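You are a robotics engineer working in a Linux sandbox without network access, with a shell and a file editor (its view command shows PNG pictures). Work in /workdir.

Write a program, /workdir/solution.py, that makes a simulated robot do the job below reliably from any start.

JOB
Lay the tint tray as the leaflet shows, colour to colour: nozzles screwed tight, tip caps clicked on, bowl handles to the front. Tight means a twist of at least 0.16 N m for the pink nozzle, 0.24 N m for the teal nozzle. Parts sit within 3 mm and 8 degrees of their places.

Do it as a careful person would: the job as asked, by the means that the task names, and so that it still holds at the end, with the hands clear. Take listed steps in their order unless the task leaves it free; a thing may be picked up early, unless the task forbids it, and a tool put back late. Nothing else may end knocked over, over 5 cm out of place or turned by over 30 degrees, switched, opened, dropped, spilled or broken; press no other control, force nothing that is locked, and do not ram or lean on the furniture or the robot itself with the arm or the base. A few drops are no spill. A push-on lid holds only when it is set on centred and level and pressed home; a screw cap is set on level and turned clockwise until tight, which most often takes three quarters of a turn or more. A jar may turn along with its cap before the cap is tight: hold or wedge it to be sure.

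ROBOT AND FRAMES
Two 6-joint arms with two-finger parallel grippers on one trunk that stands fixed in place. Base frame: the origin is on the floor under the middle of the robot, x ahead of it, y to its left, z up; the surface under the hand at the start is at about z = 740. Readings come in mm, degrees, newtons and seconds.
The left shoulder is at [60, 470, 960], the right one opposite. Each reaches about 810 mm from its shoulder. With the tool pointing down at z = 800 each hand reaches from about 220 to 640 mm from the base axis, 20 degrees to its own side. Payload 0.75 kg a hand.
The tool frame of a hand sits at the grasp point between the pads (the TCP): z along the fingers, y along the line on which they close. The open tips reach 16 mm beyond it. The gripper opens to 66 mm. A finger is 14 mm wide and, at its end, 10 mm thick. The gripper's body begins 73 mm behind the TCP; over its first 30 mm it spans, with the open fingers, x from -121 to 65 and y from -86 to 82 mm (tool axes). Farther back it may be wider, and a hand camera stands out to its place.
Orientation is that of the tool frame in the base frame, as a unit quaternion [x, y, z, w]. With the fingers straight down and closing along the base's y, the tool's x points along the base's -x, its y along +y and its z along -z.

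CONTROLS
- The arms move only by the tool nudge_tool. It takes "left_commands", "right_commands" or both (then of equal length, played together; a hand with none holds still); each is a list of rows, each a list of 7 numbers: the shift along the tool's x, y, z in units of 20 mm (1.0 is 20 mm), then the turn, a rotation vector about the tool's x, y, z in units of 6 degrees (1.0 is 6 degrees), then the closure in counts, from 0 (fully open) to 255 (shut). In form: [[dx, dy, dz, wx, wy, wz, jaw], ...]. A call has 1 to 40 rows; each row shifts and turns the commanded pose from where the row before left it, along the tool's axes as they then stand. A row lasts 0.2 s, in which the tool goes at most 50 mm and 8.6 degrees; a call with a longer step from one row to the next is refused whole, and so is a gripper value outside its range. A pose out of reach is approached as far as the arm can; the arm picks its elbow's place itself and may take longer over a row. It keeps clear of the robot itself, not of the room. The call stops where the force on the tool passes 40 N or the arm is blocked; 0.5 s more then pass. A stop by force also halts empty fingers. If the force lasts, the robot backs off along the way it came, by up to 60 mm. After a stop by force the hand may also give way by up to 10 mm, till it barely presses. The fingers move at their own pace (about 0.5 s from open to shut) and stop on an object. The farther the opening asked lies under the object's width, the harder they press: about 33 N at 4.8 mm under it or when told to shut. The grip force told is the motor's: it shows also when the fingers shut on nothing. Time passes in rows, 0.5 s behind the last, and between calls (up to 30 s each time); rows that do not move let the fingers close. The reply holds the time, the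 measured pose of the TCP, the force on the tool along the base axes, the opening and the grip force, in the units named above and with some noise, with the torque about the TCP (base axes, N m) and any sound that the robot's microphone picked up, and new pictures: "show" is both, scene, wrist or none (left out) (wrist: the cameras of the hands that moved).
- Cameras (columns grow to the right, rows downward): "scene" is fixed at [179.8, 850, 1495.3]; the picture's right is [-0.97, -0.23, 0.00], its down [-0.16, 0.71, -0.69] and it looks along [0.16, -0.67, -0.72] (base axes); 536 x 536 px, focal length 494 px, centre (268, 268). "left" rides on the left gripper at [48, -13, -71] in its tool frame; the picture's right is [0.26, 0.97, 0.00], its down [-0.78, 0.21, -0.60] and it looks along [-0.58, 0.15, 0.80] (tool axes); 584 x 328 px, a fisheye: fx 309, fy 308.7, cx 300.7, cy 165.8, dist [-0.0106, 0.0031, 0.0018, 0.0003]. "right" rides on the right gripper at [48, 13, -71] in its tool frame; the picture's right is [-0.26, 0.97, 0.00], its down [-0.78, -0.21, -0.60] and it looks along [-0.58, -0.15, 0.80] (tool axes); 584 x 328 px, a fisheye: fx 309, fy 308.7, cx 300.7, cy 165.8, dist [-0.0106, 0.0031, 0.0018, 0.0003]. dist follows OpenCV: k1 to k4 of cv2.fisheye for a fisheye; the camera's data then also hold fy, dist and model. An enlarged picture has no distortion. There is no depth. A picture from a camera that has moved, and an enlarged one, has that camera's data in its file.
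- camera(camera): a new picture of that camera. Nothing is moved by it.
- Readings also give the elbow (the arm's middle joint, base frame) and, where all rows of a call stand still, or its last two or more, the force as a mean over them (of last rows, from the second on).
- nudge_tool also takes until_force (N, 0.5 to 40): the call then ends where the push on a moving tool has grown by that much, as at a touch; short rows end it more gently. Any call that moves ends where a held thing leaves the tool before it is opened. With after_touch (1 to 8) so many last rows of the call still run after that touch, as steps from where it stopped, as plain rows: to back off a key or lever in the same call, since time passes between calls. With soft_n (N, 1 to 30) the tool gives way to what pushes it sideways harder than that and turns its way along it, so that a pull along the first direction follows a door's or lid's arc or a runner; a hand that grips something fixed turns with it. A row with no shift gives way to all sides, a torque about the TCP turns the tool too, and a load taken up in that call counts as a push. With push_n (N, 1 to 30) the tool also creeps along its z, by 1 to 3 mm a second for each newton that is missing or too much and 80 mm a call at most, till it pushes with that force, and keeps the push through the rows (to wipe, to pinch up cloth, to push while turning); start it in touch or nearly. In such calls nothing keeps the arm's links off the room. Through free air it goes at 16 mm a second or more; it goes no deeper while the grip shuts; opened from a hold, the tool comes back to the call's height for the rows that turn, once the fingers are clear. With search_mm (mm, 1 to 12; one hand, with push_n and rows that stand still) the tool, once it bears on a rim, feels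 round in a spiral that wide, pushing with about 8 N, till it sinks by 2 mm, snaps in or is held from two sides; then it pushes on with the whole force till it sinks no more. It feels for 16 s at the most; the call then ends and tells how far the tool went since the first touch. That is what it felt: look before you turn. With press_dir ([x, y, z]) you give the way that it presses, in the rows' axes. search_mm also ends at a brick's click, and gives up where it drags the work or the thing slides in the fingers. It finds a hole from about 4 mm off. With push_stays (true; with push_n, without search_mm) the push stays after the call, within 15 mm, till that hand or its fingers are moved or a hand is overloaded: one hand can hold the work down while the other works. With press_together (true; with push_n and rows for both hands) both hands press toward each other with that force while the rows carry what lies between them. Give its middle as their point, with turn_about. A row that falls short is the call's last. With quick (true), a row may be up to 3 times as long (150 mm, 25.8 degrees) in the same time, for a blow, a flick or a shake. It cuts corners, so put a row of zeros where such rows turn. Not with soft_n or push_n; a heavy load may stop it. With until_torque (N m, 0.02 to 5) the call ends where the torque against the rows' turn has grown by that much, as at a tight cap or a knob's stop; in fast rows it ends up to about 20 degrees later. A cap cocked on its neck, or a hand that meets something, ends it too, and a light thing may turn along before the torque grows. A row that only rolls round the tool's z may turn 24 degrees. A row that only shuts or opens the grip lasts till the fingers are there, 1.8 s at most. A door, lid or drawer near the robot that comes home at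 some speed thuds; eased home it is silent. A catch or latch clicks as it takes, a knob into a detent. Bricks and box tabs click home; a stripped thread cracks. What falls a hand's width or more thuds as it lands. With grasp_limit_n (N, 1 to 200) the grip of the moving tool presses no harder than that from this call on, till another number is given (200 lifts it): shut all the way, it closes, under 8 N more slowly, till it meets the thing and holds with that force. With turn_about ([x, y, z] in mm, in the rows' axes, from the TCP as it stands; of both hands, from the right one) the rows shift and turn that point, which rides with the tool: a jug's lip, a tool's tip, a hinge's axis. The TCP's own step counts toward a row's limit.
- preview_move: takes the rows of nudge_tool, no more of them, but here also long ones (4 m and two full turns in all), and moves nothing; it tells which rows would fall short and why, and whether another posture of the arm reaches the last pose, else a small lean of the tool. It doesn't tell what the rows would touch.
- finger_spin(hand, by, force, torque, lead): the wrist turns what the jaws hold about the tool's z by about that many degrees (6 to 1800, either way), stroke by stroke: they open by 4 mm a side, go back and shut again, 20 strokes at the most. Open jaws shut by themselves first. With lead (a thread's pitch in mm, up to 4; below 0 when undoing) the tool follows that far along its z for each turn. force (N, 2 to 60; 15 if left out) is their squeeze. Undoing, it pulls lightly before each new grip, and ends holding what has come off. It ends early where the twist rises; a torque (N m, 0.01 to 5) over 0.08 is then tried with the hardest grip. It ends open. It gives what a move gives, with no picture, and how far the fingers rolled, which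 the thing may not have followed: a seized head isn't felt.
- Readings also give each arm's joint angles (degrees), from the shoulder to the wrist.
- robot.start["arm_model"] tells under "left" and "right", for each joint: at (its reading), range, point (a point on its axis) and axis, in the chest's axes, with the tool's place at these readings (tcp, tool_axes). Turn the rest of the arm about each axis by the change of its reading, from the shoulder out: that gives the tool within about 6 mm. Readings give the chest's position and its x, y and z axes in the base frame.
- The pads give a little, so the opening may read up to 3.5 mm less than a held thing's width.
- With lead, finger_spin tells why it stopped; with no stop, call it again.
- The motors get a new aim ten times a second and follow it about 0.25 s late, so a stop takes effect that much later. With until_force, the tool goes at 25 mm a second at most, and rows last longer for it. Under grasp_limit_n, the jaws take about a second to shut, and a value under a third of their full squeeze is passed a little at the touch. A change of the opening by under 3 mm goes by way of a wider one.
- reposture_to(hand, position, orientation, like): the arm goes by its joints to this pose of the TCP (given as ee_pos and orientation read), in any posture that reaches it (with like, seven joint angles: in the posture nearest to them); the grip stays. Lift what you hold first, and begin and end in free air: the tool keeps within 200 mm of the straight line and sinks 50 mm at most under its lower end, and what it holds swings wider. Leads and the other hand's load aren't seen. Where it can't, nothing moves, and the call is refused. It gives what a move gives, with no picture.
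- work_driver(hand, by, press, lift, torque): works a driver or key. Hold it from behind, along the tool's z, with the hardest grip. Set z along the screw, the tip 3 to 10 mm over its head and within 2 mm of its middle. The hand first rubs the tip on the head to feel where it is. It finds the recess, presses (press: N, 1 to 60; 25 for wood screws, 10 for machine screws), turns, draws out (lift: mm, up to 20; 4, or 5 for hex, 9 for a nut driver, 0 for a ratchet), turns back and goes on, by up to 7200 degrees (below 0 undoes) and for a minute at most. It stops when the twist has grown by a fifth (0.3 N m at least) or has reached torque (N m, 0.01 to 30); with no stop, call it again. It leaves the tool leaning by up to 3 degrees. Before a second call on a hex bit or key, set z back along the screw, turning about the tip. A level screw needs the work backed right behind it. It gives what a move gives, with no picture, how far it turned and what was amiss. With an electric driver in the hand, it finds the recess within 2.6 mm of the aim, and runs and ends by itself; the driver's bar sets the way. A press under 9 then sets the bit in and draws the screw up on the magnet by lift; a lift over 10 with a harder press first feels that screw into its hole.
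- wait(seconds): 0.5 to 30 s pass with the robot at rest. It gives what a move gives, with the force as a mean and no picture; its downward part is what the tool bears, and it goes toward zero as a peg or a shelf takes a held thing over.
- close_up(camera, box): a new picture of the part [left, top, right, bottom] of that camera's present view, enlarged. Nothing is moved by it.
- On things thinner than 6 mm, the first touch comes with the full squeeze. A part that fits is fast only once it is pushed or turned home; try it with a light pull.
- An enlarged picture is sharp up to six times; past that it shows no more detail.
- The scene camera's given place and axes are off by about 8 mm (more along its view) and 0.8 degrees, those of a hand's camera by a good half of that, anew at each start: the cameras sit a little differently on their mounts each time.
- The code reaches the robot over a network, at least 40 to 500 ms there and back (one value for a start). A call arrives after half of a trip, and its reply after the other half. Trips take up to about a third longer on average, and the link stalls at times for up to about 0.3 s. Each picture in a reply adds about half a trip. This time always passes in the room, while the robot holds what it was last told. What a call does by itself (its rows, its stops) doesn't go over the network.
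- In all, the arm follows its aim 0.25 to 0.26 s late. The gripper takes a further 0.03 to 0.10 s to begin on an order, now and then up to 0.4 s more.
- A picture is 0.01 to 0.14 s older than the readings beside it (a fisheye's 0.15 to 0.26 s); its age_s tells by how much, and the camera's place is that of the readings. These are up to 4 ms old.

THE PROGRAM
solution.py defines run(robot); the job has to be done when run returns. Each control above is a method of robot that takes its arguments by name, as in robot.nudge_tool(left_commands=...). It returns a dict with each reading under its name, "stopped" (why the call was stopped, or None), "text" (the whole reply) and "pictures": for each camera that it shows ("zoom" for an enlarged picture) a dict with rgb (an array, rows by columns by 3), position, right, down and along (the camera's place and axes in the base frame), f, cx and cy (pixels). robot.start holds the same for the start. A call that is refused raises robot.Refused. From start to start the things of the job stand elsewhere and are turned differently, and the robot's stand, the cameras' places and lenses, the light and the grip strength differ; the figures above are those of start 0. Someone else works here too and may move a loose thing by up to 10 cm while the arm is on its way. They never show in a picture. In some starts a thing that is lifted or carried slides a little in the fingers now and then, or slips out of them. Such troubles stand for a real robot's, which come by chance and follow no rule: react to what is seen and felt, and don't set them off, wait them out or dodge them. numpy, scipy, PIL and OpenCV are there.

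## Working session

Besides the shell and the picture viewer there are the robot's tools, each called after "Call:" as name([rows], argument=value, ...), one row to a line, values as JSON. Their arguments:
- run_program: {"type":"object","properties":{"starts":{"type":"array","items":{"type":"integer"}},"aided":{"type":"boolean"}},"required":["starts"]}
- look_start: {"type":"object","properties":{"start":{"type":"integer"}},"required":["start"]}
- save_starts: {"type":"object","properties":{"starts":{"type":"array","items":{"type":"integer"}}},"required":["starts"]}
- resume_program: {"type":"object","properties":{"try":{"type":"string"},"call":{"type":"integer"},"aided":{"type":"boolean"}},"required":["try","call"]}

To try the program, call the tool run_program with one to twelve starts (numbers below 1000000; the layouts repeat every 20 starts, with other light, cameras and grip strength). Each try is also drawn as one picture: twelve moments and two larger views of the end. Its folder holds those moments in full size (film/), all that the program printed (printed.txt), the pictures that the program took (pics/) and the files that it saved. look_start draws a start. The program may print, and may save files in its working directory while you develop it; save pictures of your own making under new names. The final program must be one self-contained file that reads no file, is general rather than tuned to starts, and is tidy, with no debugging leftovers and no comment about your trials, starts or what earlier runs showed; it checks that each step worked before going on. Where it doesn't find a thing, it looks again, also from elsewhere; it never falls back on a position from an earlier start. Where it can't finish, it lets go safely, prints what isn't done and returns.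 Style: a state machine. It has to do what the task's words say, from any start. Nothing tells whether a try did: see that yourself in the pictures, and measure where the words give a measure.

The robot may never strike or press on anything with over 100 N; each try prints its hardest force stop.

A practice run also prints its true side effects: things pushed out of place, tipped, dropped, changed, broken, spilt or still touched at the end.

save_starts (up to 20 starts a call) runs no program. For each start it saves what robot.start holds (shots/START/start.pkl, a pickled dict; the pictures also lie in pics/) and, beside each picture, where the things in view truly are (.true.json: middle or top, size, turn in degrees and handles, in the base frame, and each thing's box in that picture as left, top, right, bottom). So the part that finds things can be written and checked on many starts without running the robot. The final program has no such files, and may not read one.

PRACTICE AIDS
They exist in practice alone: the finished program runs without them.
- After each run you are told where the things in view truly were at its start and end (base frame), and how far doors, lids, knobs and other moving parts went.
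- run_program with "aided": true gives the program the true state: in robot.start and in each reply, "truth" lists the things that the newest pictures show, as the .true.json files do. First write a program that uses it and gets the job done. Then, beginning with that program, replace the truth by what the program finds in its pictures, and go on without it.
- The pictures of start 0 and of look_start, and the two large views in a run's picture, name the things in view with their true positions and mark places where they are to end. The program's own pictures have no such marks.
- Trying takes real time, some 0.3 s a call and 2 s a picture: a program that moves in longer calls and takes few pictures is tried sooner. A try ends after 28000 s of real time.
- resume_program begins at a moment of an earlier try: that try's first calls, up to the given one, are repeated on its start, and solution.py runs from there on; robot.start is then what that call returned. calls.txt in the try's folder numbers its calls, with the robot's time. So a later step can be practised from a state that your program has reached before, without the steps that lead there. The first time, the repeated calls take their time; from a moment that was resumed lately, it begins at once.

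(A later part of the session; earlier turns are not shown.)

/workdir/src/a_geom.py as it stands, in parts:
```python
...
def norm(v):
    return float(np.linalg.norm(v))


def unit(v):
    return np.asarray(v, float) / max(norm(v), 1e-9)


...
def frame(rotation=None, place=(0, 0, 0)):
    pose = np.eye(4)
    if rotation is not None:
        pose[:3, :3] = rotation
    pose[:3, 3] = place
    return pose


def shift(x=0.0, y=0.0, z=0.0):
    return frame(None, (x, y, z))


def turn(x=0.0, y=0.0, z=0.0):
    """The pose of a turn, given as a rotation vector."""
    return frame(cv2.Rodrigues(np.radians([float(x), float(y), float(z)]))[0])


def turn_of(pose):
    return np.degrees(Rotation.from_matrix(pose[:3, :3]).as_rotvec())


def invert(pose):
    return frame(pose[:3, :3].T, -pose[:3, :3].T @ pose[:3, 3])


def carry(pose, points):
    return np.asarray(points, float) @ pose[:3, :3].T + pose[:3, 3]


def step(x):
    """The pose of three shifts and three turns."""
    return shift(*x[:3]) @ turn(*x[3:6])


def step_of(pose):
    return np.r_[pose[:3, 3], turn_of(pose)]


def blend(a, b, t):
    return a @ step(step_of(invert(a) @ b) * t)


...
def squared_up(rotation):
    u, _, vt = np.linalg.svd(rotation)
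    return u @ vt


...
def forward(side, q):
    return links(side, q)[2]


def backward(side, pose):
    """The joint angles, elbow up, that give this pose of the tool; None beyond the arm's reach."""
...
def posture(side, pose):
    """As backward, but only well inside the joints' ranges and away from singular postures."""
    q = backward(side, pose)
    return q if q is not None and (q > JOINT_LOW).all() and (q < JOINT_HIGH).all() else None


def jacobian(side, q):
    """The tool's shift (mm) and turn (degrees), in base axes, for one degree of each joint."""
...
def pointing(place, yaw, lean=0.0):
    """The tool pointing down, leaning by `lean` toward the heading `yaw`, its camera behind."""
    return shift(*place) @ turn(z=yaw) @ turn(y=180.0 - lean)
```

```bash
cd /workdir; head -c 6000 runs/007_start2/printed.txt
```

```text
[ 287.4   42.6 1062. ] [0.001, 1.0, 0.006, -0.003]
: [-0.5, -0.8, -1.1]
right_ft_torque: [0.08, 0.06, -0.01]
right_finger_gap: 65.8
right_finger_force: 0.1
right_joint angles: [49.8, 4.3, 0.0, 82.8, 0.0, 93.6, 49.7]
right_elbow: [112.2, -406.4, 1257.2]
chest position: [0.1, -0.1, 960.1]
chest axes: [[1.0, 0.0, 0.0], [0.0, 1.0, 0.0], [0.0, 0.0, 1.0]]
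after [-0.18  2.21 -0.45  0.03  0.47  0.14]
lag 1 [-0.42  0.27 -0.2  -0.16 -0.43 -0.25] [2.3, -2.5, 4.2] [-0.14, -0.4, -0.03]
lag -1 [ 0.15  2.32 -0.47  0.27  0.44  0.06] [15.7, -9.7, 0.5] [0.19, 0.41, 0.09]
lag 1 [-0.37  0.37  0.64 -0.16 -0.13  0.04] [-14.8, 8.1, -2.8] [-0.11, -0.45, -0.08]
lag -1 [ 0.22  2.39 -0.55  0.17  0.52  0.14] [14.9, -9.3, 0.1] [0.13, 0.35, 0.12]
b [-0.08  1.38  0.04  0.    0.19  0.09] d [0.3  1.01 0.59 0.16 0.32 0.05]
creep 0 [ 0.03 -0.07  0.13  0.03 -0.21 -0.03] per s per deg [ 0. -0.  0.  0. -0. -0.]
creep 0 [ 0.   -0.02  0.03 -0.   -0.01 -0.  ] per s per deg [ 0. -0.  0. -0. -0. -0.]
creep 0.5 [ 0.02 -0.05  0.18 -0.11 -0.07  0.03] per s per deg [ 0.05 -0.03  0.22 -0.49 -0.15  0.38]
creep 0.5 [ 0.09 -0.04  0.3   0.13 -0.07 -0.14] per s per deg [ 0.25 -0.03  0.38  0.63 -0.17 -2.04]
creep -0.5 [-0.11 -0.05 -0.03 -0.14 -0.11  0.16] per s per deg [ 0.27  0.04  0.03  0.63  0.25 -2.27]
creep -0.5 [ 0.01 -0.06 -0.12 -0.06  0.08  0.01] per s per deg [-0.03  0.05  0.15  0.31 -0.19 -0.13]
creep 0.8 [0.   0.07 0.17 0.1  0.12 0.19] per s per deg [0.01 0.03 0.13 0.27 0.17 1.64]
creep 0.8 [ 0.08 -0.01  0.54  0.06 -0.02  0.03] per s per deg [ 0.12 -0.01  0.43  0.17 -0.02  0.25]
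creep -0.8 [-0.14 -0.11 -0.07 -0.17 -0.27 -0.02] per s per deg [0.22 0.05 0.05 0.48 0.38 0.15]
creep -0.8 [-0.12 -0.12 -0.16 -0.17 -0.17 -0.04] per s per deg [0.2  0.06 0.13 0.49 0.25 0.37]
servo 0 [-0.31  0.15 -0.53 -0.23  0.29  0.21] [-0.69  2.15 -1.62]
servo 1 [-0.08  0.19 -0.5  -0.16  0.3   0.2 ] [-1.19  0.85 -1.12]
servo 2 [ 0.01  0.17 -0.41  0.01  0.27  0.16] [-0.99  0.55 -0.82]
servo 3 [-0.08  0.17 -0.34 -0.23  0.08  0.34] [-1.29  0.65 -0.52]
servo 4 [-0.04  0.19 -0.32 -0.16  0.12  0.16] [-1.09  0.45 -0.22]
servo 5 [-0.03  0.16 -0.22 -0.16  0.07  0.15] [-0.89  0.25 -0.02]
servo 6 [-0.03  0.13 -0.2  -0.16  0.07  0.15] [-0.79  0.15 -0.12]
servo 7 [-0.05  0.11 -0.13 -0.16  0.03  0.17] [-0.59  0.15  0.08]
servo 0 [-0.12  0.32 -0.13  0.21  0.11 -0.01] [0.74 1.34 1.64]
servo 1 [-0.08  0.03  0.1  -0.02 -0.38  0.26] [-0.36  0.84  0.74]
servo 2 [ 0.04  0.08  0.02  0.18 -0.05 -0.04] [0.14 0.24 0.64]
servo 3 [-0.15  0.07 -0.03 -0.2   0.1   0.06] [0.44 0.24 0.34]
servo 4 [ 0.01  0.15 -0.19 -0.03  0.21  0.07] [-0.26 -0.06  0.14]
servo 5 [ 0.02  0.12 -0.15  0.07  0.14  0.02] [-0.16  0.24  0.14]
servo 6 [ 0.01  0.11 -0.12  0.07  0.11  0.03] [-0.06  0.24  0.24]
servo 7 [ 0.04  0.17 -0.14  0.14  0.17 -0.03] [0.04 0.14 0.54]
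lag 1 [-0.14  0.39  0.01 -0.1   0.06 -0.24] [-4.7, 3.9, 2.4] [-0.23, -0.37, -0.01]
lag -1 [-0.03  2.81 -0.1  -0.12  0.22  0.64] [18.9, -22.3, 1.0] [0.27, 0.35, 0.03]
lag 1 [-0.26  0.6   0.66 -0.26 -0.25 -0.12] [-20.8, 19.9, -5.3] [-0.23, -0.37, -0.02]
lag -1 [0.16 2.72 0.17 0.28 0.15 0.13] [19.2, -22.5, 1.0] [0.3, 0.36, 0.1]
b [-0.05  1.66  0.42  0.01 -0.05  0.  ] d [0.21 1.06 0.25 0.27 0.2  0.13]
creep 0 [-0.02 -0.04  0.03 -0.    0.01  0.02] per s per deg [-0. -0.  0. -0.  0.  0.]
creep 0 [ 0.02 -0.06  0.03  0.08 -0.13 -0.1 ] per s per deg [ 0. -0.  0.  0. -0. -0.]
creep 0.5 [ 0.02  0.01  0.28 -0.02 -0.03  0.05] per s per deg [ 0.06  0.01  0.84 -0.06 -0.09  0.29]
creep 0.5 [-0.04 -0.03  0.39 -0.08 -0.2   0.07] per s per deg [-0.15 -0.03  1.2  -0.23 -0.76  0.45]
creep -0.5 [ 0.04 -0.03 -0.04 -0.04 -0.04 -0.03] per s per deg [-0.14  0.02  0.11  0.1   0.13  0.18]
creep -0.5 [-0.02 -0.03 -0.11 -0.    0.13  0.01] per s per deg [ 0.06  0.02  0.33  0.01 -0.51 -0.06]
creep 0.8 [ 0.04 -0.01  0.13  0.14  0.2   0.08] per s per deg [ 0.08 -0.    0.24  0.23  0.46  0.29]
creep 0.8 [-0.01  0.01  0.06  0.02  0.02  0.21] per s per deg [-0.01  0.    0.12  0.03  0.05  0.75]
creep -0.8 [-0.15  0.   -0.14 -0.46  0.08  0.17] per s per deg [ 0.34 -0.    0.27  0.82 -0.18 -0.66]
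creep -0.8 [-0.03 -0.09 -0.27 -0.03 -0.01 -0.02] per s per deg [0.07 0.04 0.51 0.06 0.01 0.07]
servo 0 [-0.07 -0.15 -0.36 -0.21  0.29  0.22] [-0.2   0.3  -3.47]
servo 1 [ 0.01 -0.22  0.3   0.1  -0.29 -0.06] [ 0.2   0.1  -0.67]
servo 2 [ 0.01 -0.14  0.21 -0.03  0.04  0.  ] [ 0.4  -0.8  -0.17]
servo 3 [ 0.02 -0.12  0.12  0.04 -0.06 -0.06] [ 0.1  -0.2  -0.57]
servo 4 [ 0.02 -0.05 -0.3   0.09  0.39 -0.08] [ 0.2  -0.1  -1.97]
servo 5 [-0.   -0.02  0.23 -0.12 -0.07 -0.11] [ 0.1  -0.7   1.13]
servo 6 [ 0.01 -0.07 -0.01  0.08  0.14 -0.02] [ 0.4  -0.2  -0.67]
servo 7 [-0.04 -0.07  0.07 -0.17 -0.22 -0.06] [-0.4   0.3  -0.47]
servo 0 [-0.04  0.39  0.04  0.07 -0.38 -0.31] [-0.09  1.08  3.96]
servo 1 [-0.04  0.29  0.17  0.02 -0.51 -0.3 ] [-0.19  0.98  3.56]
servo 2 [ 0.02  0.34  0.03  0.16 -0.09 -0.23] [0.21 0.18 3.56]
servo 3 [-0.    0.34 -0.09 -0.25  0.04 -0.  ] [-0.59 -0.52  3.06]
servo 4 [-0.01  0.    0.33  0.43 -0.57 -0.05] [0.71 1.48 1.46]
servo 5 [ 0.01 -0.05  0.25  0.37 -0.3  -0.05] [0.81 0.78 0.76]
servo 6 [-0.01  0.05  0.07  0.15 -0.12 -0.08] [0.41 0.48 0.86]
servo 7 [-0.03  0.05 -0.18  0.07  0.3   0.01] [ 0.61  0.08 -0.34]
```

```bash
cd /workdir; python3 - <<'E'
import pickle,sys
sys.path.insert(0,'src')
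from a_geom import *
np.set_printoptions(precision=2,suppress=True,linewidth=170)
out=pickle.load(open('runs/007_start2/out.pkl','rb'))
for part in (out[:30],out[30:]):
    L=[];T=[]
    for t,m,F,M in part:
        J=jacobian('left',m);tau=J[:3].T@F*180/np.pi/1000+J[3:].T@M
        L.append(m-t);T.append(tau)
    L=np.array(L);T=np.array(T)
    for j in range(6):
        k=np.polyfit(L[:,j],T[:,j],1);print(j,k,'res',np.std(T[:,j]-np.polyval(k,L[:,j])).round(3),'tau range',T[:,j].min().round(2),T[:,j].max().round(2))
    print(np.c_[L,T][:14])
E
```

```text
0 [1.22 0.09] res 0.243 tau range -0.72 0.65
1 [ 0.34 -0.02] res 1.451 tau range -2.49 2.56
2 [ 6.1  -2.03] res 1.426 tau range -5.54 5.58
3 [0.09 0.  ] res 0.135 tau range -0.23 0.34
4 [-2.8  -0.06] res 1.36 tau range -3.23 2.88
5 [0.05 0.01] res 0.039 tau range -0.09 0.1
[[-0.42  0.27 -0.2  -0.16 -0.43 -0.25 -0.41 -2.27 -2.55  0.15 -1.02 -0.05]
 [ 0.15  2.32 -0.47  0.27  0.44  0.06  0.45 -0.44 -5.54 -0.19 -3.23  0.07]
 [-0.37  0.37  0.64 -0.16 -0.13  0.04 -0.43  1.4   5.58 -0.15  2.88 -0.09]
 [ 0.22  2.39 -0.55  0.17  0.52  0.14  0.42 -0.34 -5.23 -0.13 -3.13  0.1 ]
 [-0.05  1.31  0.17  0.04 -0.02  0.06 -0.31 -0.35 -2.14  0.09 -1.03 -0.02]
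 [-0.07  1.36  0.08  0.    0.18  0.09 -0.11 -0.01 -1.56  0.04 -0.78  0.01]
 [-0.2   0.83 -0.08 -0.18 -0.04  0.09 -0.72 -1.02 -3.03  0.34 -1.7   0.02]
 [-0.13  0.84  0.04  0.06 -0.04 -0.08  0.14 -1.59 -3.3  -0.03 -1.22  0.05]
 [-0.04  1.84  0.31 -0.05  0.24  0.28  0.61  1.82  1.07 -0.17  0.09 -0.01]
 [ 0.08  1.83  0.22  0.02  0.43  0.13  0.56  1.71  0.31 -0.13 -0.37  0.03]
 [-0.31  0.64 -0.26 -0.03  0.05  0.24 -0.08 -1.74 -2.89  0.07 -1.45  0.03]
 [-0.24  0.56  0.1  -0.07 -0.08  0.08 -0.17 -1.57 -2.92  0.08 -0.93  0.03]
 [ 0.02  2.08  0.45 -0.03  0.18  0.12  0.01  1.91  0.1  -0.07 -0.52 -0.01]
 [ 0.04  2.08  0.36 -0.03  0.28  0.09  0.4   1.74 -0.54 -0.1  -0.86  0.03]]
0 [2.12 0.07] res 0.362 tau range -0.92 0.72
1 [ 1.29 -1.99] res 2.272 tau range -3.72 5.02
2 [ 6.48 -3.05] res 3.509 tau range -6.91 8.03
3 [ 0.14 -0.  ] res 0.112 tau range -0.26 0.18
4 [ 1.03 -0.91] res 2.557 tau range -5.37 5.42
5 [ 0.08 -0.02] res 0.037 tau range -0.07 0.1
[[-0.14  0.39  0.01 -0.1   0.06 -0.24 -0.44 -1.53  0.14  0.03  0.67 -0.05]
 [-0.03  2.81 -0.1  -0.12  0.22  0.64  0.26 -1.41 -6.82 -0.09 -5.25  0.04]
 [-0.26  0.6   0.66 -0.26 -0.25 -0.12 -0.86  4.25  8.03 -0.02  5.42 -0.06]
 [ 0.16  2.72  0.17  0.28  0.15  0.13  0.37 -1.42 -6.91 -0.08 -5.29  0.1 ]
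 [-0.06  1.62  0.45  0.01 -0.04  0.02  0.38  0.78 -0.28 -0.19 -0.67 -0.02]
 [-0.03  1.6   0.44  0.09 -0.18 -0.09 -0.65  1.11  0.79  0.16  0.06 -0.01]
 [-0.14  1.14  0.57 -0.14 -0.18 -0.01 -0.02 -1.57 -3.54 -0.06 -2.23 -0.02]
 [-0.19  1.09  0.68 -0.2  -0.35  0.02  0.09 -1.51 -2.94 -0.05 -1.81  0.02]
 [ 0.1   2.16  0.5   0.11  0.02  0.04  0.07  2.19  0.83  0.07 -0.36  0.04]
 [ 0.04  2.16  0.44  0.15  0.18  0.08  0.32  3.37  2.74  0.01  0.73  0.  ]
 [-0.18  0.8   0.35 -0.07 -0.01 -0.02 -0.13 -2.81 -3.96 -0.1  -2.16 -0.06]
 [-0.22  0.82  0.28 -0.19 -0.19  0.11 -0.92 -0.16  0.37  0.18  0.24 -0.07]
 [-0.03  2.52  0.47 -0.23  0.19  0.28 -0.07  2.82  1.15  0.09 -0.18 -0.  ]
 [ 0.09  2.42  0.34  0.2   0.11  0.08  0.51  4.03  3.89  0.01  1.54  0.04]]
```

```bash
cd /workdir; cat > src/b_view.py <<'E'
# ---------------------------------------------------------------- pictures and outlines

PINK, TEAL, WHITE, PLAIN = 1, -1, 2, 0


def camera_pose(picture):
    axes = np.c_[picture["right"], picture["down"], picture["along"]]
    return frame(squared_up(axes), picture["position"])


class View:
    """A picture and the pose of the camera that took it."""

    def __init__(self, picture, pose=None):
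        self.given = camera_pose(picture)
        self.pose = self.given if pose is None else pose
        self.focal = np.array([picture["f"], picture.get("fy", picture["f"])], float)
        self.centre = np.array([picture["cx"], picture["cy"]], float)
        self.dist = picture["dist"] if picture.get("model") == "fisheye" else None
        self.rgb = picture["rgb"]
        self.size = np.array(self.rgb.shape[1::-1], float)
        colour = self.rgb.astype(np.float32)
        self.redness = colour[..., 0] - colour[..., 1]
        self.whiteness = np.ascontiguousarray(colour.min(axis=2))
        hue = self.redness / (np.maximum(colour[..., 0], colour[..., 1]) + 12.0)
        self.tint = np.clip((hue - 0.17) / 0.08, 0, 1) - np.clip((-hue - 0.30) / 0.12, 0, 1)
        self.covers = []

    def pixels(self, local):
        """The pixels of points that are given in the camera's own axes."""
        if self.dist is None:
            return self.centre + self.focal * local[..., :2] / np.maximum(local[..., 2:], 1e-3)
        radius = np.hypot(local[..., 0], local[..., 1]) + 1e-9
        angle = np.arctan2(radius, local[..., 2])
        bent = angle * np.polyval(np.r_[self.dist[::-1], 1.0], angle ** 2)
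        return self.centre + self.focal * local[..., :2] * (bent / radius)[..., None]

    def project(self, points):
        return self.pixels(carry(invert(self.pose), points))

    def on_level(self, pixels, height):
        """The points at this height that an undistorted picture shows at these pixels."""
        flat = (np.atleast_2d(pixels) - self.centre) / self.focal
        rays = np.c_[flat, np.ones(len(flat))] @ self.pose[:3, :3].T
        return self.pose[:3, 3] + rays * ((height - self.pose[2, 3]) / np.minimum(rays[:, 2], -1e-3))[:, None]

    def inside(self, pixels, margin=3.0):
        return ((pixels > margin) & (pixels < self.size - margin)).all(axis=-1)

    def box_around(self, points, margin):
        pixels = self.project(points)
        low = np.clip(pixels.min(axis=0) - margin, 0, self.size - 30)
        high = np.clip(pixels.max(axis=0) + margin, low + 30, self.size)
        return [int(v) for v in np.r_[low, high]]


def sample(image, pixels):
    grid = (pixels - 0.5).astype(np.float32)
    return cv2.remap(image, grid[..., 0], grid[..., 1], cv2.INTER_LINEAR, borderMode=cv2.BORDER_REPLICATE)


def hull(pixels):
    return cv2.convexHull(pixels.astype(np.float32), returnPoints=False).ravel()


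def depth_inside(polygon, pixels):
    """How far the pixels lie inside a convex polygon; below zero outside."""
    edge = np.roll(polygon, -1, axis=0) - polygon
    normal = np.c_[edge[:, 1], -edge[:, 0]] / (np.linalg.norm(edge, axis=1)[:, None] + 1e-9)
    return ((polygon * normal).sum(axis=1) - pixels @ normal.T).min(axis=1)


class Patch:
    """A convex piece of a thing as one view shows it, with the rims of its bore, if it has one."""

    def __init__(self, view, pose, piece):
        to_camera = invert(view.pose) @ pose
        local = carry(to_camera, piece.points)
        self.piece = piece
        self.range = norm(local.mean(axis=0))
        self.shown = local[:, 2].min() > 3.0
        self.loops = [self._loop(view, to_camera, points) for points in [piece.points] + piece.bore]

    @staticmethod
    def _loop(view, to_camera, points):
        pixels = view.pixels(carry(to_camera, points))
        order = hull(pixels)
        return points[order], pixels[order]

    def hides(self, pixels, margin):
        hidden = depth_inside(self.loops[0][1], pixels) > -margin
        if len(self.loops) > 1 and hidden.any():
            hidden &= ~np.all([depth_inside(rim, pixels) > margin for _, rim in self.loops[1:]], axis=0)
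        return hidden

    def border(self, spacing):
        """Points along the outline: in the thing's frame, as pixels, and their outward normals."""
        found = []
        for k, (points, pixels) in enumerate(self.loops):
            edge = np.roll(pixels, -1, axis=0) - pixels
            length = np.linalg.norm(edge, axis=1) + 1e-9
            run = np.r_[0.0, np.cumsum(length)]
            count = int(np.clip(run[-1] / spacing, 16, 160))
            at = (np.arange(count) + 0.5) * run[-1] / count
            i = np.searchsorted(run, at) - 1
            t = ((at - run[i]) / length[i])[:, None]
            spot = pixels[i] + edge[i] * t
            normal = np.c_[edge[i, 1], -edge[i, 0]] / length[i, None] * (-1 if k else 1)
            keep = np.ones(count, bool)
            for m, (_, rim) in enumerate(self.loops):
                if k and m and m != k:
                    keep &= depth_inside(rim, spot) > 1.0
            point = points[i] * (1 - t) + np.roll(points, -1, axis=0)[i] * t
            found.append((point[keep], spot[keep], normal[keep]))
        return [np.concatenate(column) for column in zip(*found)]


def patches(view, pose, pieces):
    return [patch for patch in (Patch(view, pose, piece) for piece in pieces) if patch.shown]


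def outline(view, pose, pieces, others=(), spacing=6.0):
    """The visible colour borders of a thing: its points, their pixels, their normals and colours."""
    own = patches(view, pose, pieces)
    found = [(np.zeros((0, 3)), np.zeros((0, 2)), np.zeros((0, 2)), np.zeros(0))]
    for patch in own:
        colour = patch.piece.colour
        if colour == PLAIN or not patch.piece.traced:
            continue
        point, spot, normal = patch.border(spacing)
        keep = view.inside(spot)
        for other in own + list(others):
            if other is patch or not keep.any():
                continue
            if other.piece.colour == colour:
                keep &= ~other.hides(spot + 2.0 * normal, 0.5)
            if other.range < patch.range:
                keep &= ~other.hides(spot, 2.5)
        for cover in view.covers:
            keep &= depth_inside(cover, spot) < -3.0
        found.append((point[keep], spot[keep], normal[keep], np.full(keep.sum(), colour)))
    return [np.concatenate(column) for column in zip(*found)]


def find_edges(view, spot, normal, colour, reach):
    """How far along each normal the picture's colour border lies, and whether there is one."""
    offsets = np.arange(-reach - 3.0, reach + 4.0)
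    pixels = spot[:, None] + normal[:, None] * offsets[None, :, None]
    white = (colour == WHITE)[:, None]
    profile = np.where(white, sample(view.whiteness, pixels), sample(view.redness, pixels) * colour[:, None])
    fall = -gaussian_filter1d(profile, 1.0, axis=1, order=1)[:, 2:-2]
    inner, outer, offsets = profile[:, 1:-5], profile[:, 5:-1], offsets[2:-2]
    peak = (fall[:, 1:-1] >= fall[:, :-2]) & (fall[:, 1:-1] > fall[:, 2:])
    peak &= (inner > 18) & (outer < np.where(white, 0.8 * inner, 0.55 * inner + 4))
    merit = np.where(peak, np.minimum(fall[:, 1:-1], 15) * np.exp(-0.5 * (offsets[1:-1] / (0.8 * reach)) ** 2), 0)
    k, rows = merit.argmax(axis=1) + 1, np.arange(len(spot))
    before, top, after = fall[rows, k - 1], fall[rows, k], fall[rows, k + 1]
    offset = offsets[k] + 0.5 * (before - after) / np.minimum(before - 2 * top + after, -1e-6)
    return offset, (merit.max(axis=1) > 2) & view.inside(spot + normal * offset[:, None])


class Fit:
    """A thing's pose, fitted to its outline in one or more views.

    `spread` is how far each of the pose's three shifts and three turns, in the axes of `about`,
    is expected to be off; a zero holds it fast.
    """

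    def __init__(self, views, pieces, pose, spread, about=None, others=None, reaches=(12, 8, 5, 3, 3)):
        self.views, self.pieces = views, pieces
        self.others = others or [()] * len(views)
        self.about = pose if about is None else about
        self.rest = invert(self.about) @ pose
        self.spread = np.array(spread, float)
        self.x = np.zeros(6)
        self.support, self.count, self.information = 0.0, 0, np.zeros((6, 6))
        for reach in reaches:
            self._round(reach)
        self.pose = self._pose(self.x)

    def _pose(self, x):
        return self.about @ step(x) @ self.rest

    def _round(self, reach):
        errors, slopes, expected = [], [], 0
        for view, others in zip(self.views, self.others):
            point, spot, normal, colour = outline(view, self._pose(self.x), self.pieces, others)
            expected += len(point)
            if len(point):
                offset, good = find_edges(view, spot, normal, colour, reach)
                point, normal = point[good], normal[good]
                here, *near = [(view.project(carry(self._pose(self.x + change), point)) * normal).sum(axis=1)
                               for change in np.r_[np.zeros((1, 6)), np.eye(6) * 0.01]]
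                errors.append(-offset[good])
                slopes.append((np.array(near) - here).T / 0.01)
        if sum(map(len, errors)) < 6:
            self.support, self.count = 0.0, 0
            return
        error, slope = np.concatenate(errors), np.concatenate(slopes)
        prior = 1.0 / np.maximum(self.spread, 1e-4) ** 2
        scale, change = max(0.7, reach / 4.0), np.zeros(6)
        for _ in range(4):
            weight = 0.25 / (scale ** 2 + (error + slope @ change) ** 2)
            self.information = slope.T @ (slope * weight[:, None])
            change = -np.linalg.solve(self.information + np.diag(prior), slope.T @ (weight * error) + prior * self.x)
        self.x = self.x + change
        self.count = int((np.abs(error + slope @ change) < 1.6).sum())
        self.support = self.count / expected


def match_roughly(view, pose, pieces, reach):
    """The pose that slides, turns and scales a thing's outline onto its colours in the picture."""
    point, spot, normal, colour = outline(view, pose, pieces, spacing=12.0)
    if len(point) < 12:
        return pose
    tint = np.pad(cv2.GaussianBlur(view.tint, (0, 0), 2), 1)
    across, down = (grid.ravel() for grid in np.meshgrid(*[np.arange(-reach, reach + 1, 3)] * 2))

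    def tint_at(pixels):
        rows = np.clip(pixels[:, 1:] + down + 1, 0, tint.shape[0] - 1).astype(int)
        return tint[rows, np.clip(pixels[:, :1] + across + 1, 0, tint.shape[1] - 1).astype(int)]

    best, target, middle = -1.0, spot, spot.mean(axis=0)
    for roll in (-6, -3, 0, 3, 6):
        for size in (0.94, 1.0, 1.06):
            moved = middle + (spot - middle) @ turn(z=roll)[:2, :2].T * size
            merit = (colour[:, None] * (tint_at(moved - 3 * normal) - tint_at(moved + 4 * normal))).mean(axis=0)
            k = merit.argmax()
            if merit[k] > best:
                best, target = merit[k], moved + [across[k], down[k]]

    def placed(x):
        return view.pose @ step(x) @ invert(view.pose) @ pose

    def misses(x):
        return np.r_[(view.project(carry(placed(x), point)) - target).ravel() / 10, x[:3] / 6, x[3:] / 4]

    return placed(least_squares(misses, np.zeros(6)).x)


E
cat > src/c_shapes0.py <<'E'
TABLE = 740.0
class Piece:
    """A convex piece of one colour; `bore` holds the rims of a hole through it."""

    def __init__(self, colour, points, bore=(), traced=True):
        self.colour, self.points, self.bore, self.traced = colour, np.asarray(points, float), list(bore), traced


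def ring(radius, z, x=0.0, y=0.0, count=32):
    angle = np.arange(count) * 2 * np.pi / count
    return np.c_[x + radius * np.cos(angle), y + radius * np.sin(angle), np.full(count, z)]


FLOOR = 7.2
#           x, y of the pink one, outer radius, bore, mouth, height
SOCKETS = {"bottle": (62.0, 36.0, 26.9, 23.0, 24.8, 32.2),
           "tube": (66.0, 92.0, 13.4, 9.55, 11.55, 25.3),
           "brush": (60.0, 140.0, 8.9, 4.05, 6.0, 52.0),
           "bowl": (-38.0, 80.0, 41.1, 37.1, 38.85, 18.2)}
TRAY_PIECES = [Piece(colour, np.r_[ring(outer, FLOOR, x, y * colour), ring(outer, top, x, y * colour)],
                     [ring(bore, FLOOR, x, y * colour), ring(bore, top - 3, x, y * colour), ring(mouth, top, x, y * colour)])
               for x, y, outer, bore, mouth, top in SOCKETS.values() for colour in (PINK, TEAL)]
TRAY_CORNERS = np.array([[x, y, z] for x in (-82, 92) for y in (-150, 150) for z in (FLOOR, 40)])
E
cat > src/d_arm.py <<'E'
# ---------------------------------------------------------------- the arms

OPEN = 66.0
#                             waist, shoulder, elbow, forearm, wrist, roll
LAG_RISING = np.array([-0.22, 0.40, -0.45, -0.17, -0.15, -0.2])
LAG_FALLING = np.array([0.20, 2.40, 0.55, 0.20, 0.35, 0.2])
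LAG_LIMIT = np.array([0.5, 1.6, 1.0, 0.5, 0.6, 0.5])
EFFORT = np.array([0.5, 1.2, 0.8, 0.4, 0.4, 0.2])


class Trouble(Exception):
    """A step did not work out as it should."""


class Arm:
    """One arm. Poses and joint angles are true ones: the readings plus the calibrated offsets.

    A joint comes to rest a `lag` off its command, which depends on the way it came. The lags are
    learnt from the moves through free air and are added to the commands in advance.
    """

    def __init__(self, robot, side):
        self.robot, self.side = robot, side
        self.lens = View(robot.start["pictures"][side])
        self.offset = np.zeros(6)
        self.lag = np.array([LAG_RISING, LAG_FALLING])
        self.sightings = []
        self.jaw = 0
        self.read(robot.start)
        self.given_mount = invert(self.reading) @ self.lens.given
        self.mount = self.given_mount
        self.command = self.reading

    def read(self, reply):
        side = self.side
        self.reply = reply
        self.reading = frame(Rotation.from_quat(reply[side + "_orientation"]).as_matrix(), reply[side + "_ee_pos"])
        self.angles = self._angles_of(self.reading)
        self.gap = reply[side + "_finger_gap"]
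        self.torque = np.array(reply[side + "_ft_torque"], float)
        if "commanded pose is now the measured" in reply["text"]:
            self.command = self.reading

    def _angles_of(self, reading):
        q = backward(self.side, reading)
        if q is None:
            j, way = self.reply[self.side + "_joint angles"], 1 if self.side == "left" else -1
            q = np.array([-way * j[0], j[1], j[3], way * j[4], j[5], way * j[6]])
        return q

    @property
    def q(self):
        return self.angles + self.offset

    @property
    def pose(self):
        return forward(self.side, self.q)

    def take_over(self):
        """Gives the arm a command that is known exactly, where it stands."""
        goal = forward(self.side, self.angles - self.lag.mean(axis=0))
        turned = Rotation.from_matrix(goal[:3, :3]).as_quat()
        try:
            reply = self.robot.reposture_to(hand=self.side, position=goal[:3, 3].tolist(), orientation=turned.tolist())
        except self.robot.Refused:
            return
        self.command = goal
        self.read(reply)

    def set_jaw(self, gap):
        self.jaw = int(round(np.clip(255 * (1 - gap / OPEN), 0, 255)))

    def send(self, aims, **options):
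        """Plays rows through these commanded joint angles, and stops at the first call that is stopped."""
        rows, poses, pose = [], [], self.command
        for aim in aims:
            goal = forward(self.side, aim)
            way = step_of(invert(pose) @ goal)
            count = int(max(1, np.ceil(norm(way[:3]) / 48), np.ceil(norm(way[3:]) / 8.4)))
            for target in [blend(pose, goal, (i + 1) / count) for i in range(count)]:
                way = step_of(invert(pose) @ target)
                rows.append(np.r_[way[:3] / 20, way[3:] / 6].tolist() + [self.jaw])
                poses.append(target)
                pose = target
        for first in range(0, len(rows), 40):
            reply = self.robot.nudge_tool(**{self.side + "_commands": rows[first:first + 40]}, **options)
            self.command = poses[first:first + 40][-1]
            self.read(reply)
            if reply["stopped"]:
                raise Trouble("the %s arm was %s" % (self.side, reply["stopped"]))

    def aim(self, q, push):
        """The command for resting at q, leaning into each joint's friction by `push` (-1 to 1)."""
        middle, half = self.lag.mean(axis=0), (self.lag[1] - self.lag[0]) / 2
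        return q - self.offset - middle + half * push

    def follow(self, path, free=True, extra=0.0, rest=True):
        """Moves through the joint angles in `path`, one row each; `extra` is added to the commands."""
        path = np.array(path)
        steps = np.diff(np.r_[[self.q], path], axis=0)
        travel, push, aims = np.zeros(6), np.zeros(6), []
        for q, change in zip(path, steps):
            travel = np.where(travel * change >= 0, travel, 0.0) + change
            push = np.clip(push + change / 0.12, -1, 1)
            aims.append(self.aim(q, push) + extra)
        self.send(aims + [aims[-1]] * 2 + ([self.aim(path[-1], 0.0) + extra] if rest else []))
        if free:
            lag = self.angles - aims[-1]
            for j in np.flatnonzero(np.abs(travel) > 0.8):
                way, usual = (0, LAG_RISING) if travel[j] > 0 else (1, LAG_FALLING)
                self.lag[way, j] += 0.5 * (np.clip(lag[j], usual[j] - LAG_LIMIT[j], usual[j] + LAG_LIMIT[j]) - self.lag[way, j])
            self.lag[1] = np.maximum(self.lag[1], self.lag[0] + 0.2)

    def settle(self, goal, point=(0, 0, 0), across=0.7, along=1.5, tries=8):
        """Works the tool's `point` onto its place at the pose `goal`; returns what is left, in base axes."""
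        half, drift = (self.lag[1] - self.lag[0]) / 2, np.zeros(6)
        for attempt in range(tries + 1):
            pose = self.pose
            miss = carry(goal, point) - carry(pose, point)
            twist = turn_of(goal @ invert(pose))
            if attempt == tries or (norm(miss[:2]) < across and abs(miss[2]) < along and norm(twist) < 1.2):
                return miss
            slope = jacobian(self.side, self.q)
            slope[:3] += np.cross(np.radians(slope[3:]).T, pose[:3, :3] @ point).T
            weight = 1 / np.array([across, across, along, 1.0, 1.0, 1.0])
            change = np.linalg.lstsq(np.r_[slope * weight[:, None], np.diag(EFFORT)],
                                     np.r_[np.r_[miss, twist] * weight, np.zeros(6)], rcond=None)[0]
            before, target = self.q, self.q + change
            push = np.clip(change * 5 / half, -0.95, 0.95)
            self.send([self.aim(target, push) + drift] * 3 + [self.aim(target, 0.0) + drift])
            short = target - self.q
            stuck = (np.abs(self.q - before) < 0.3 * np.abs(change)) & (np.abs(push) > 0.5)
            drift += np.where(stuck, 0.15 * half * np.sign(change), 0.0) + 0.3 * np.clip(short, -0.5, 0.5)

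    def camera_at(self, pose):
        """The hand camera's plain view as it would stand at this pose of the tool."""
        self.lens.pose = pose @ self.mount
        return self.lens

    def look(self, points=None, margin=10):
        """An undistorted picture around these points, or of all that the camera sees."""
        lens = self.camera_at(self.pose)
        box = [0, 0, int(lens.size[0]), int(lens.size[1])] if points is None else lens.box_around(points, margin)
        view = View(self.robot.close_up(camera=self.side, box=box)["pictures"]["zoom"])
        view.angles = self.angles = self._angles_of(view.given @ invert(self.given_mount))
        view.pose = self.pose @ self.mount
        return view


def calibrate(arms, tray):
    """Fits the joints' offsets, the cameras' mounts and the tray's pose to all sightings of the tray."""
    spread = np.r_[np.tile([3, 2, 2, 5, 3, 4, 4, 4, 4, 0.3, 0.3, 0.3], len(arms)), 30, 30, 1.0, 10]

    def tray_at(x):
        return tray @ shift(*x[-4:-1]) @ turn(z=x[-1])

    def misses(x):
        found = [x / spread]
        for k, arm in enumerate(arms):
            mount = arm.given_mount @ step(x[12 * k + 6:12 * k + 12])
            for angles, seen, weight in arm.sightings:
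                camera = forward(arm.side, angles + x[12 * k:12 * k + 6]) @ mount
                found.append(weight @ step_of(invert(camera) @ tray_at(x) @ invert(seen)))
        return np.concatenate(found)

    x = least_squares(misses, np.zeros(len(spread)), loss="soft_l1", f_scale=2.0, x_scale=spread).x
    for k, arm in enumerate(arms):
        arm.offset = x[12 * k:12 * k + 6]
        arm.mount = arm.given_mount @ step(x[12 * k + 6:12 * k + 12])
    return tray_at(x), misses(x)[len(x):]


def sight_tray(arm, tray, reach):
    """Looks at the tray and keeps its pose as the hand camera sees it; tells whether it was seen well."""
    view = arm.look(carry(tray, TRAY_CORNERS))
    rough = match_roughly(view, tray, TRAY_PIECES, reach)
    fit = Fit([view], TRAY_PIECES, rough, [30, 30, 30, 10, 10, 10], about=view.pose, reaches=(14, 10, 7, 4, 3, 3))
    if fit.support < 0.5 or fit.count < 120:
        return False
    doubt = np.linalg.inv(fit.information + 1e-6 * np.eye(6)) + np.diag([0.3] * 3 + [0.06] * 3) ** 2
    arm.sightings.append((view.angles, invert(view.pose) @ fit.pose, np.linalg.cholesky(np.linalg.inv(doubt)).T))
    return True


E
cat > exp/common.py <<'E'
import pickle, time
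np.set_printoptions(precision=2,suppress=True,linewidth=170)
LOG=[]
def keepview(tag,v,**k):
    LOG.append(dict(tag=tag,png=cv2.imencode('.png',v.rgb)[1].tobytes(),pose=v.pose.copy(),given=v.given,f=v.focal[0],c=v.centre,**k))
def dump(): pickle.dump(LOG,open('log.pkl','wb'))
def truth(r): return {t['name']:t for t in r['truth']}
E
cat > exp/e5.py <<'E'
def jpath(arm,q,rate=1.0):
    q0=arm.q;n=1
    while True:
        Q=[q0+(q-q0)*i/n for i in range(n+1)];P=[forward(arm.side,x) for x in Q]
        S=[step_of(invert(a)@b) for a,b in zip(P,P[1:])]
        if max(norm(s[:3]) for s in S)<36*rate and max(norm(s[3:]) for s in S)<7*rate: return Q[1:]
        n+=1
BODY=np.array([[x,y,z] for x in(-121,65) for y in(-86,86) for z in(-73,-140)]+[[0,0,16],[0,0,-230]])
def safe(arm,q,tray,zmin):
    P=carry(forward(arm.side,q),BODY)
    return P[:,2].min()>zmin and P[:,1].min()>tray[1,3]-385 and P[:,0].max()<tray[0,3]+300 and ((P[:,0]>200)|(P[:,2]>920)).all()
def goto(arm,q,tray):
    ok=lambda Q:all(safe(arm,x,tray,862) for x in Q)
    Q=jpath(arm,q)
    if not ok(Q):
        arm.follow(jpath(arm,HOME[arm.side]));Q=jpath(arm,q)
    arm.follow(Q)
HOME={}
def viewpose(arm,target,dist,yaw,lean,pix=(0,-0.3)):
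    R=pointing([0,0,0],yaw,lean);ray=unit(arm.mount[:3,:3]@[pix[0],pix[1],1])
    R[:3,3]=target-R[:3,:3]@(arm.mount[:3,3]+ray*dist);return R
def candidates(arm,target,tray,rng,dist,lean,n,zmin=875,pix=(0,-.3)):
    out=[]
    for i in range(6000):
        q=posture(arm.side,viewpose(arm,target,rng.uniform(*dist),rng.uniform(-180,180),rng.uniform(*lean),pix))
        if q is not None and q[2]>30 and abs(q[3])<110 and safe(arm,q,tray,zmin) and all(safe(arm,HOME[arm.side]+(q-HOME[arm.side])*t,tray,865) for t in np.linspace(.1,.9,7)): out.append(q)
        if len(out)>=n:break
    return out
def spread(qs,n,key):
    if not qs: return []
    K=np.array([key(q) for q in qs]);ch=[0]
    while len(ch)<min(n,len(qs)): ch.append(int(np.min([np.linalg.norm(K-K[c],axis=1) for c in ch],0).argmax()))
    return sorted([qs[c] for c in ch],key=lambda q:q[5])
def run(robot):
    try: work(robot)
    finally: dump()
def work(robot):
    T=truth(robot.start);tr=T['tint tray'];tray=shift(*tr['centre'][:2],740)@turn(z=tr['yaw']+90)
    L,R=Arm(robot,'left'),Arm(robot,'right');rng=np.random.default_rng(1)
    L.take_over();R.take_over()
    HOME['left']=posture('left',pointing([330,330,1020],0));HOME['right']=posture('right',pointing([300,tray[1,3]-260,1020],0))
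    L.follow(jpath(L,HOME['left']));R.follow(jpath(R,HOME['right']))
    for a in(L,R):
        for q in spread(candidates(a,tray[:3,3]+[10,0,20],tray,rng,(260,380),(-25,50),150,900),8,lambda q:q/[20,20,20,30,25,70]):
            goto(a,q,tray);print(a.side,q,a.q-q,sight_tray(a,tray,60))
        goto(a,HOME[a.side],tray)
    tray,res=calibrate([L,R],tray);print(tray[:3,3],turn_of(tray),res.reshape(-1,6).std(0))
    for a in(L,R): print(a.offset,step_of(invert(a.given_mount)@a.mount),a.lag)
    LOG.append(dict(tag='cal',tray=tray,truth=T,mount={a.side:a.mount for a in(L,R)},given={a.side:a.given_mount for a in(L,R)}))
    def shoot(a,name,c,size,dist,n,lean=(-30,65)):
        pts=np.array(c)+np.array([[x,y,z] for x in(-1,1) for y in(-1,1) for z in(-1,1)])*np.array(size)/2
        for q in spread(candidates(a,np.array(c,float),tray,rng,dist,lean,80),n,lambda q:unit(carry(forward(a.side,q),a.mount[:3,3])-c)):
            goto(a,q,tray);m=a.settle(forward(a.side,q),tries=2);keepview(name,a.look(pts,2),tool=a.pose,side=a.side,gap=a.gap)
    for n,sz,d in(('pink banded bottle',(40,40,114),(230,300)),('teal nozzle',(30,30,50),(190,260)),('pink tip cap',(20,20,20),(190,250)),('pink tint tube',(30,120,20),(200,280))):
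        shoot(R,n,T[n]['centre'],sz,d,4)
    shoot(R,'room',[300,tray[1,3]-410,900],(900,900,900),(280,400),2,(0,80))
    for g in(66,40,20,0):
        R.set_jaw(g);R.follow([R.q]*3);keepview('fingers',R.look(carry(R.pose,[[x,y,z] for x in(-10,10) for y in(-45,45) for z in(-30,20)])),tool=R.pose,side='right',gap=R.gap)
    R.set_jaw(66);goto(R,HOME['right'],tray)
    for n,sz,d in(('pink colour brush',(40,190,10),(230,300)),('teal colour bowl',(110,110,50),(220,300))):
        shoot(L,n,T[n]['centre'],sz,d,5)
    shoot(L,'room',[160,250,880],(900,900,900),(250,400),3,(-60,60))
    shoot(L,'room',[700,250,800],(900,900,900),(350,450),2,(-60,60))
    goto(L,HOME['left'],tray)
    for yaw in(0,90,45):
        goto(R,posture('right',pointing([330,-120,1000],yaw)),tray)
        for lz,lean in((1020,45),):
            q=posture('left',viewpose(L,carry(R.pose,[0,0,-70]),380,-90,lean,(0,-.1)));print(q)
            if q is not None:
                L.follow(jpath(L,q));L.settle(forward('left',q),tries=1)
                keepview('gripper',L.look(carry(R.pose,BODY),0),tool=R.pose,gap=R.gap)
                keepview('gripper',L.look(carry(R.pose,[[x,y,z] for x in(-20,20) for y in(-60,60) for z in(-70,20)]),0),tool=R.pose,gap=R.gap)
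E
cat src/a_geom.py src/b_view.py src/c_shapes0.py src/d_arm.py exp/common.py exp/e5.py > solution.py; python3 -c "
import solution as S,numpy as np,pickle
class Rb: start=pickle.load(open('shots/3/start.pkl','rb'))
L=S.Arm(Rb,'left');print(L.mount)
for yaw in (-90,-70):
  for lean in (35,45,55): 
    P=S.viewpose(L,np.array([330,-120,1070.]),380,yaw,lean,(0,-.1));print(P[:3,3],S.backward('left',P))
"
```

```text
[[  0.26  -0.78  -0.58  47.84]
 [  0.97   0.21   0.15 -12.95]
 [  0.    -0.6    0.8  -70.38]
 [  0.     0.     0.     1.  ]]
[ 293.11  142.17 1198.35] [-42.46  -5.15  76.13  25.17  84.32 -44.5 ]
[ 293.11  160.47 1150.88] [-35.83 -13.35  98.29  37.73  69.51 -59.56]
[ 293.11  170.26 1100.95] [-30.29 -16.1  115.55  54.85  59.89 -79.96]
[ 205.67  113.74 1198.35] [-66.81 -13.78  85.04   1.9   73.79  -3.14]
[ 199.41  130.94 1150.88] [-66.18 -24.92 108.23   3.44  51.8   -4.83]
[ 196.06  140.13 1100.95] [-65.54 -31.26 127.36   7.5   29.2   -9.11]
```

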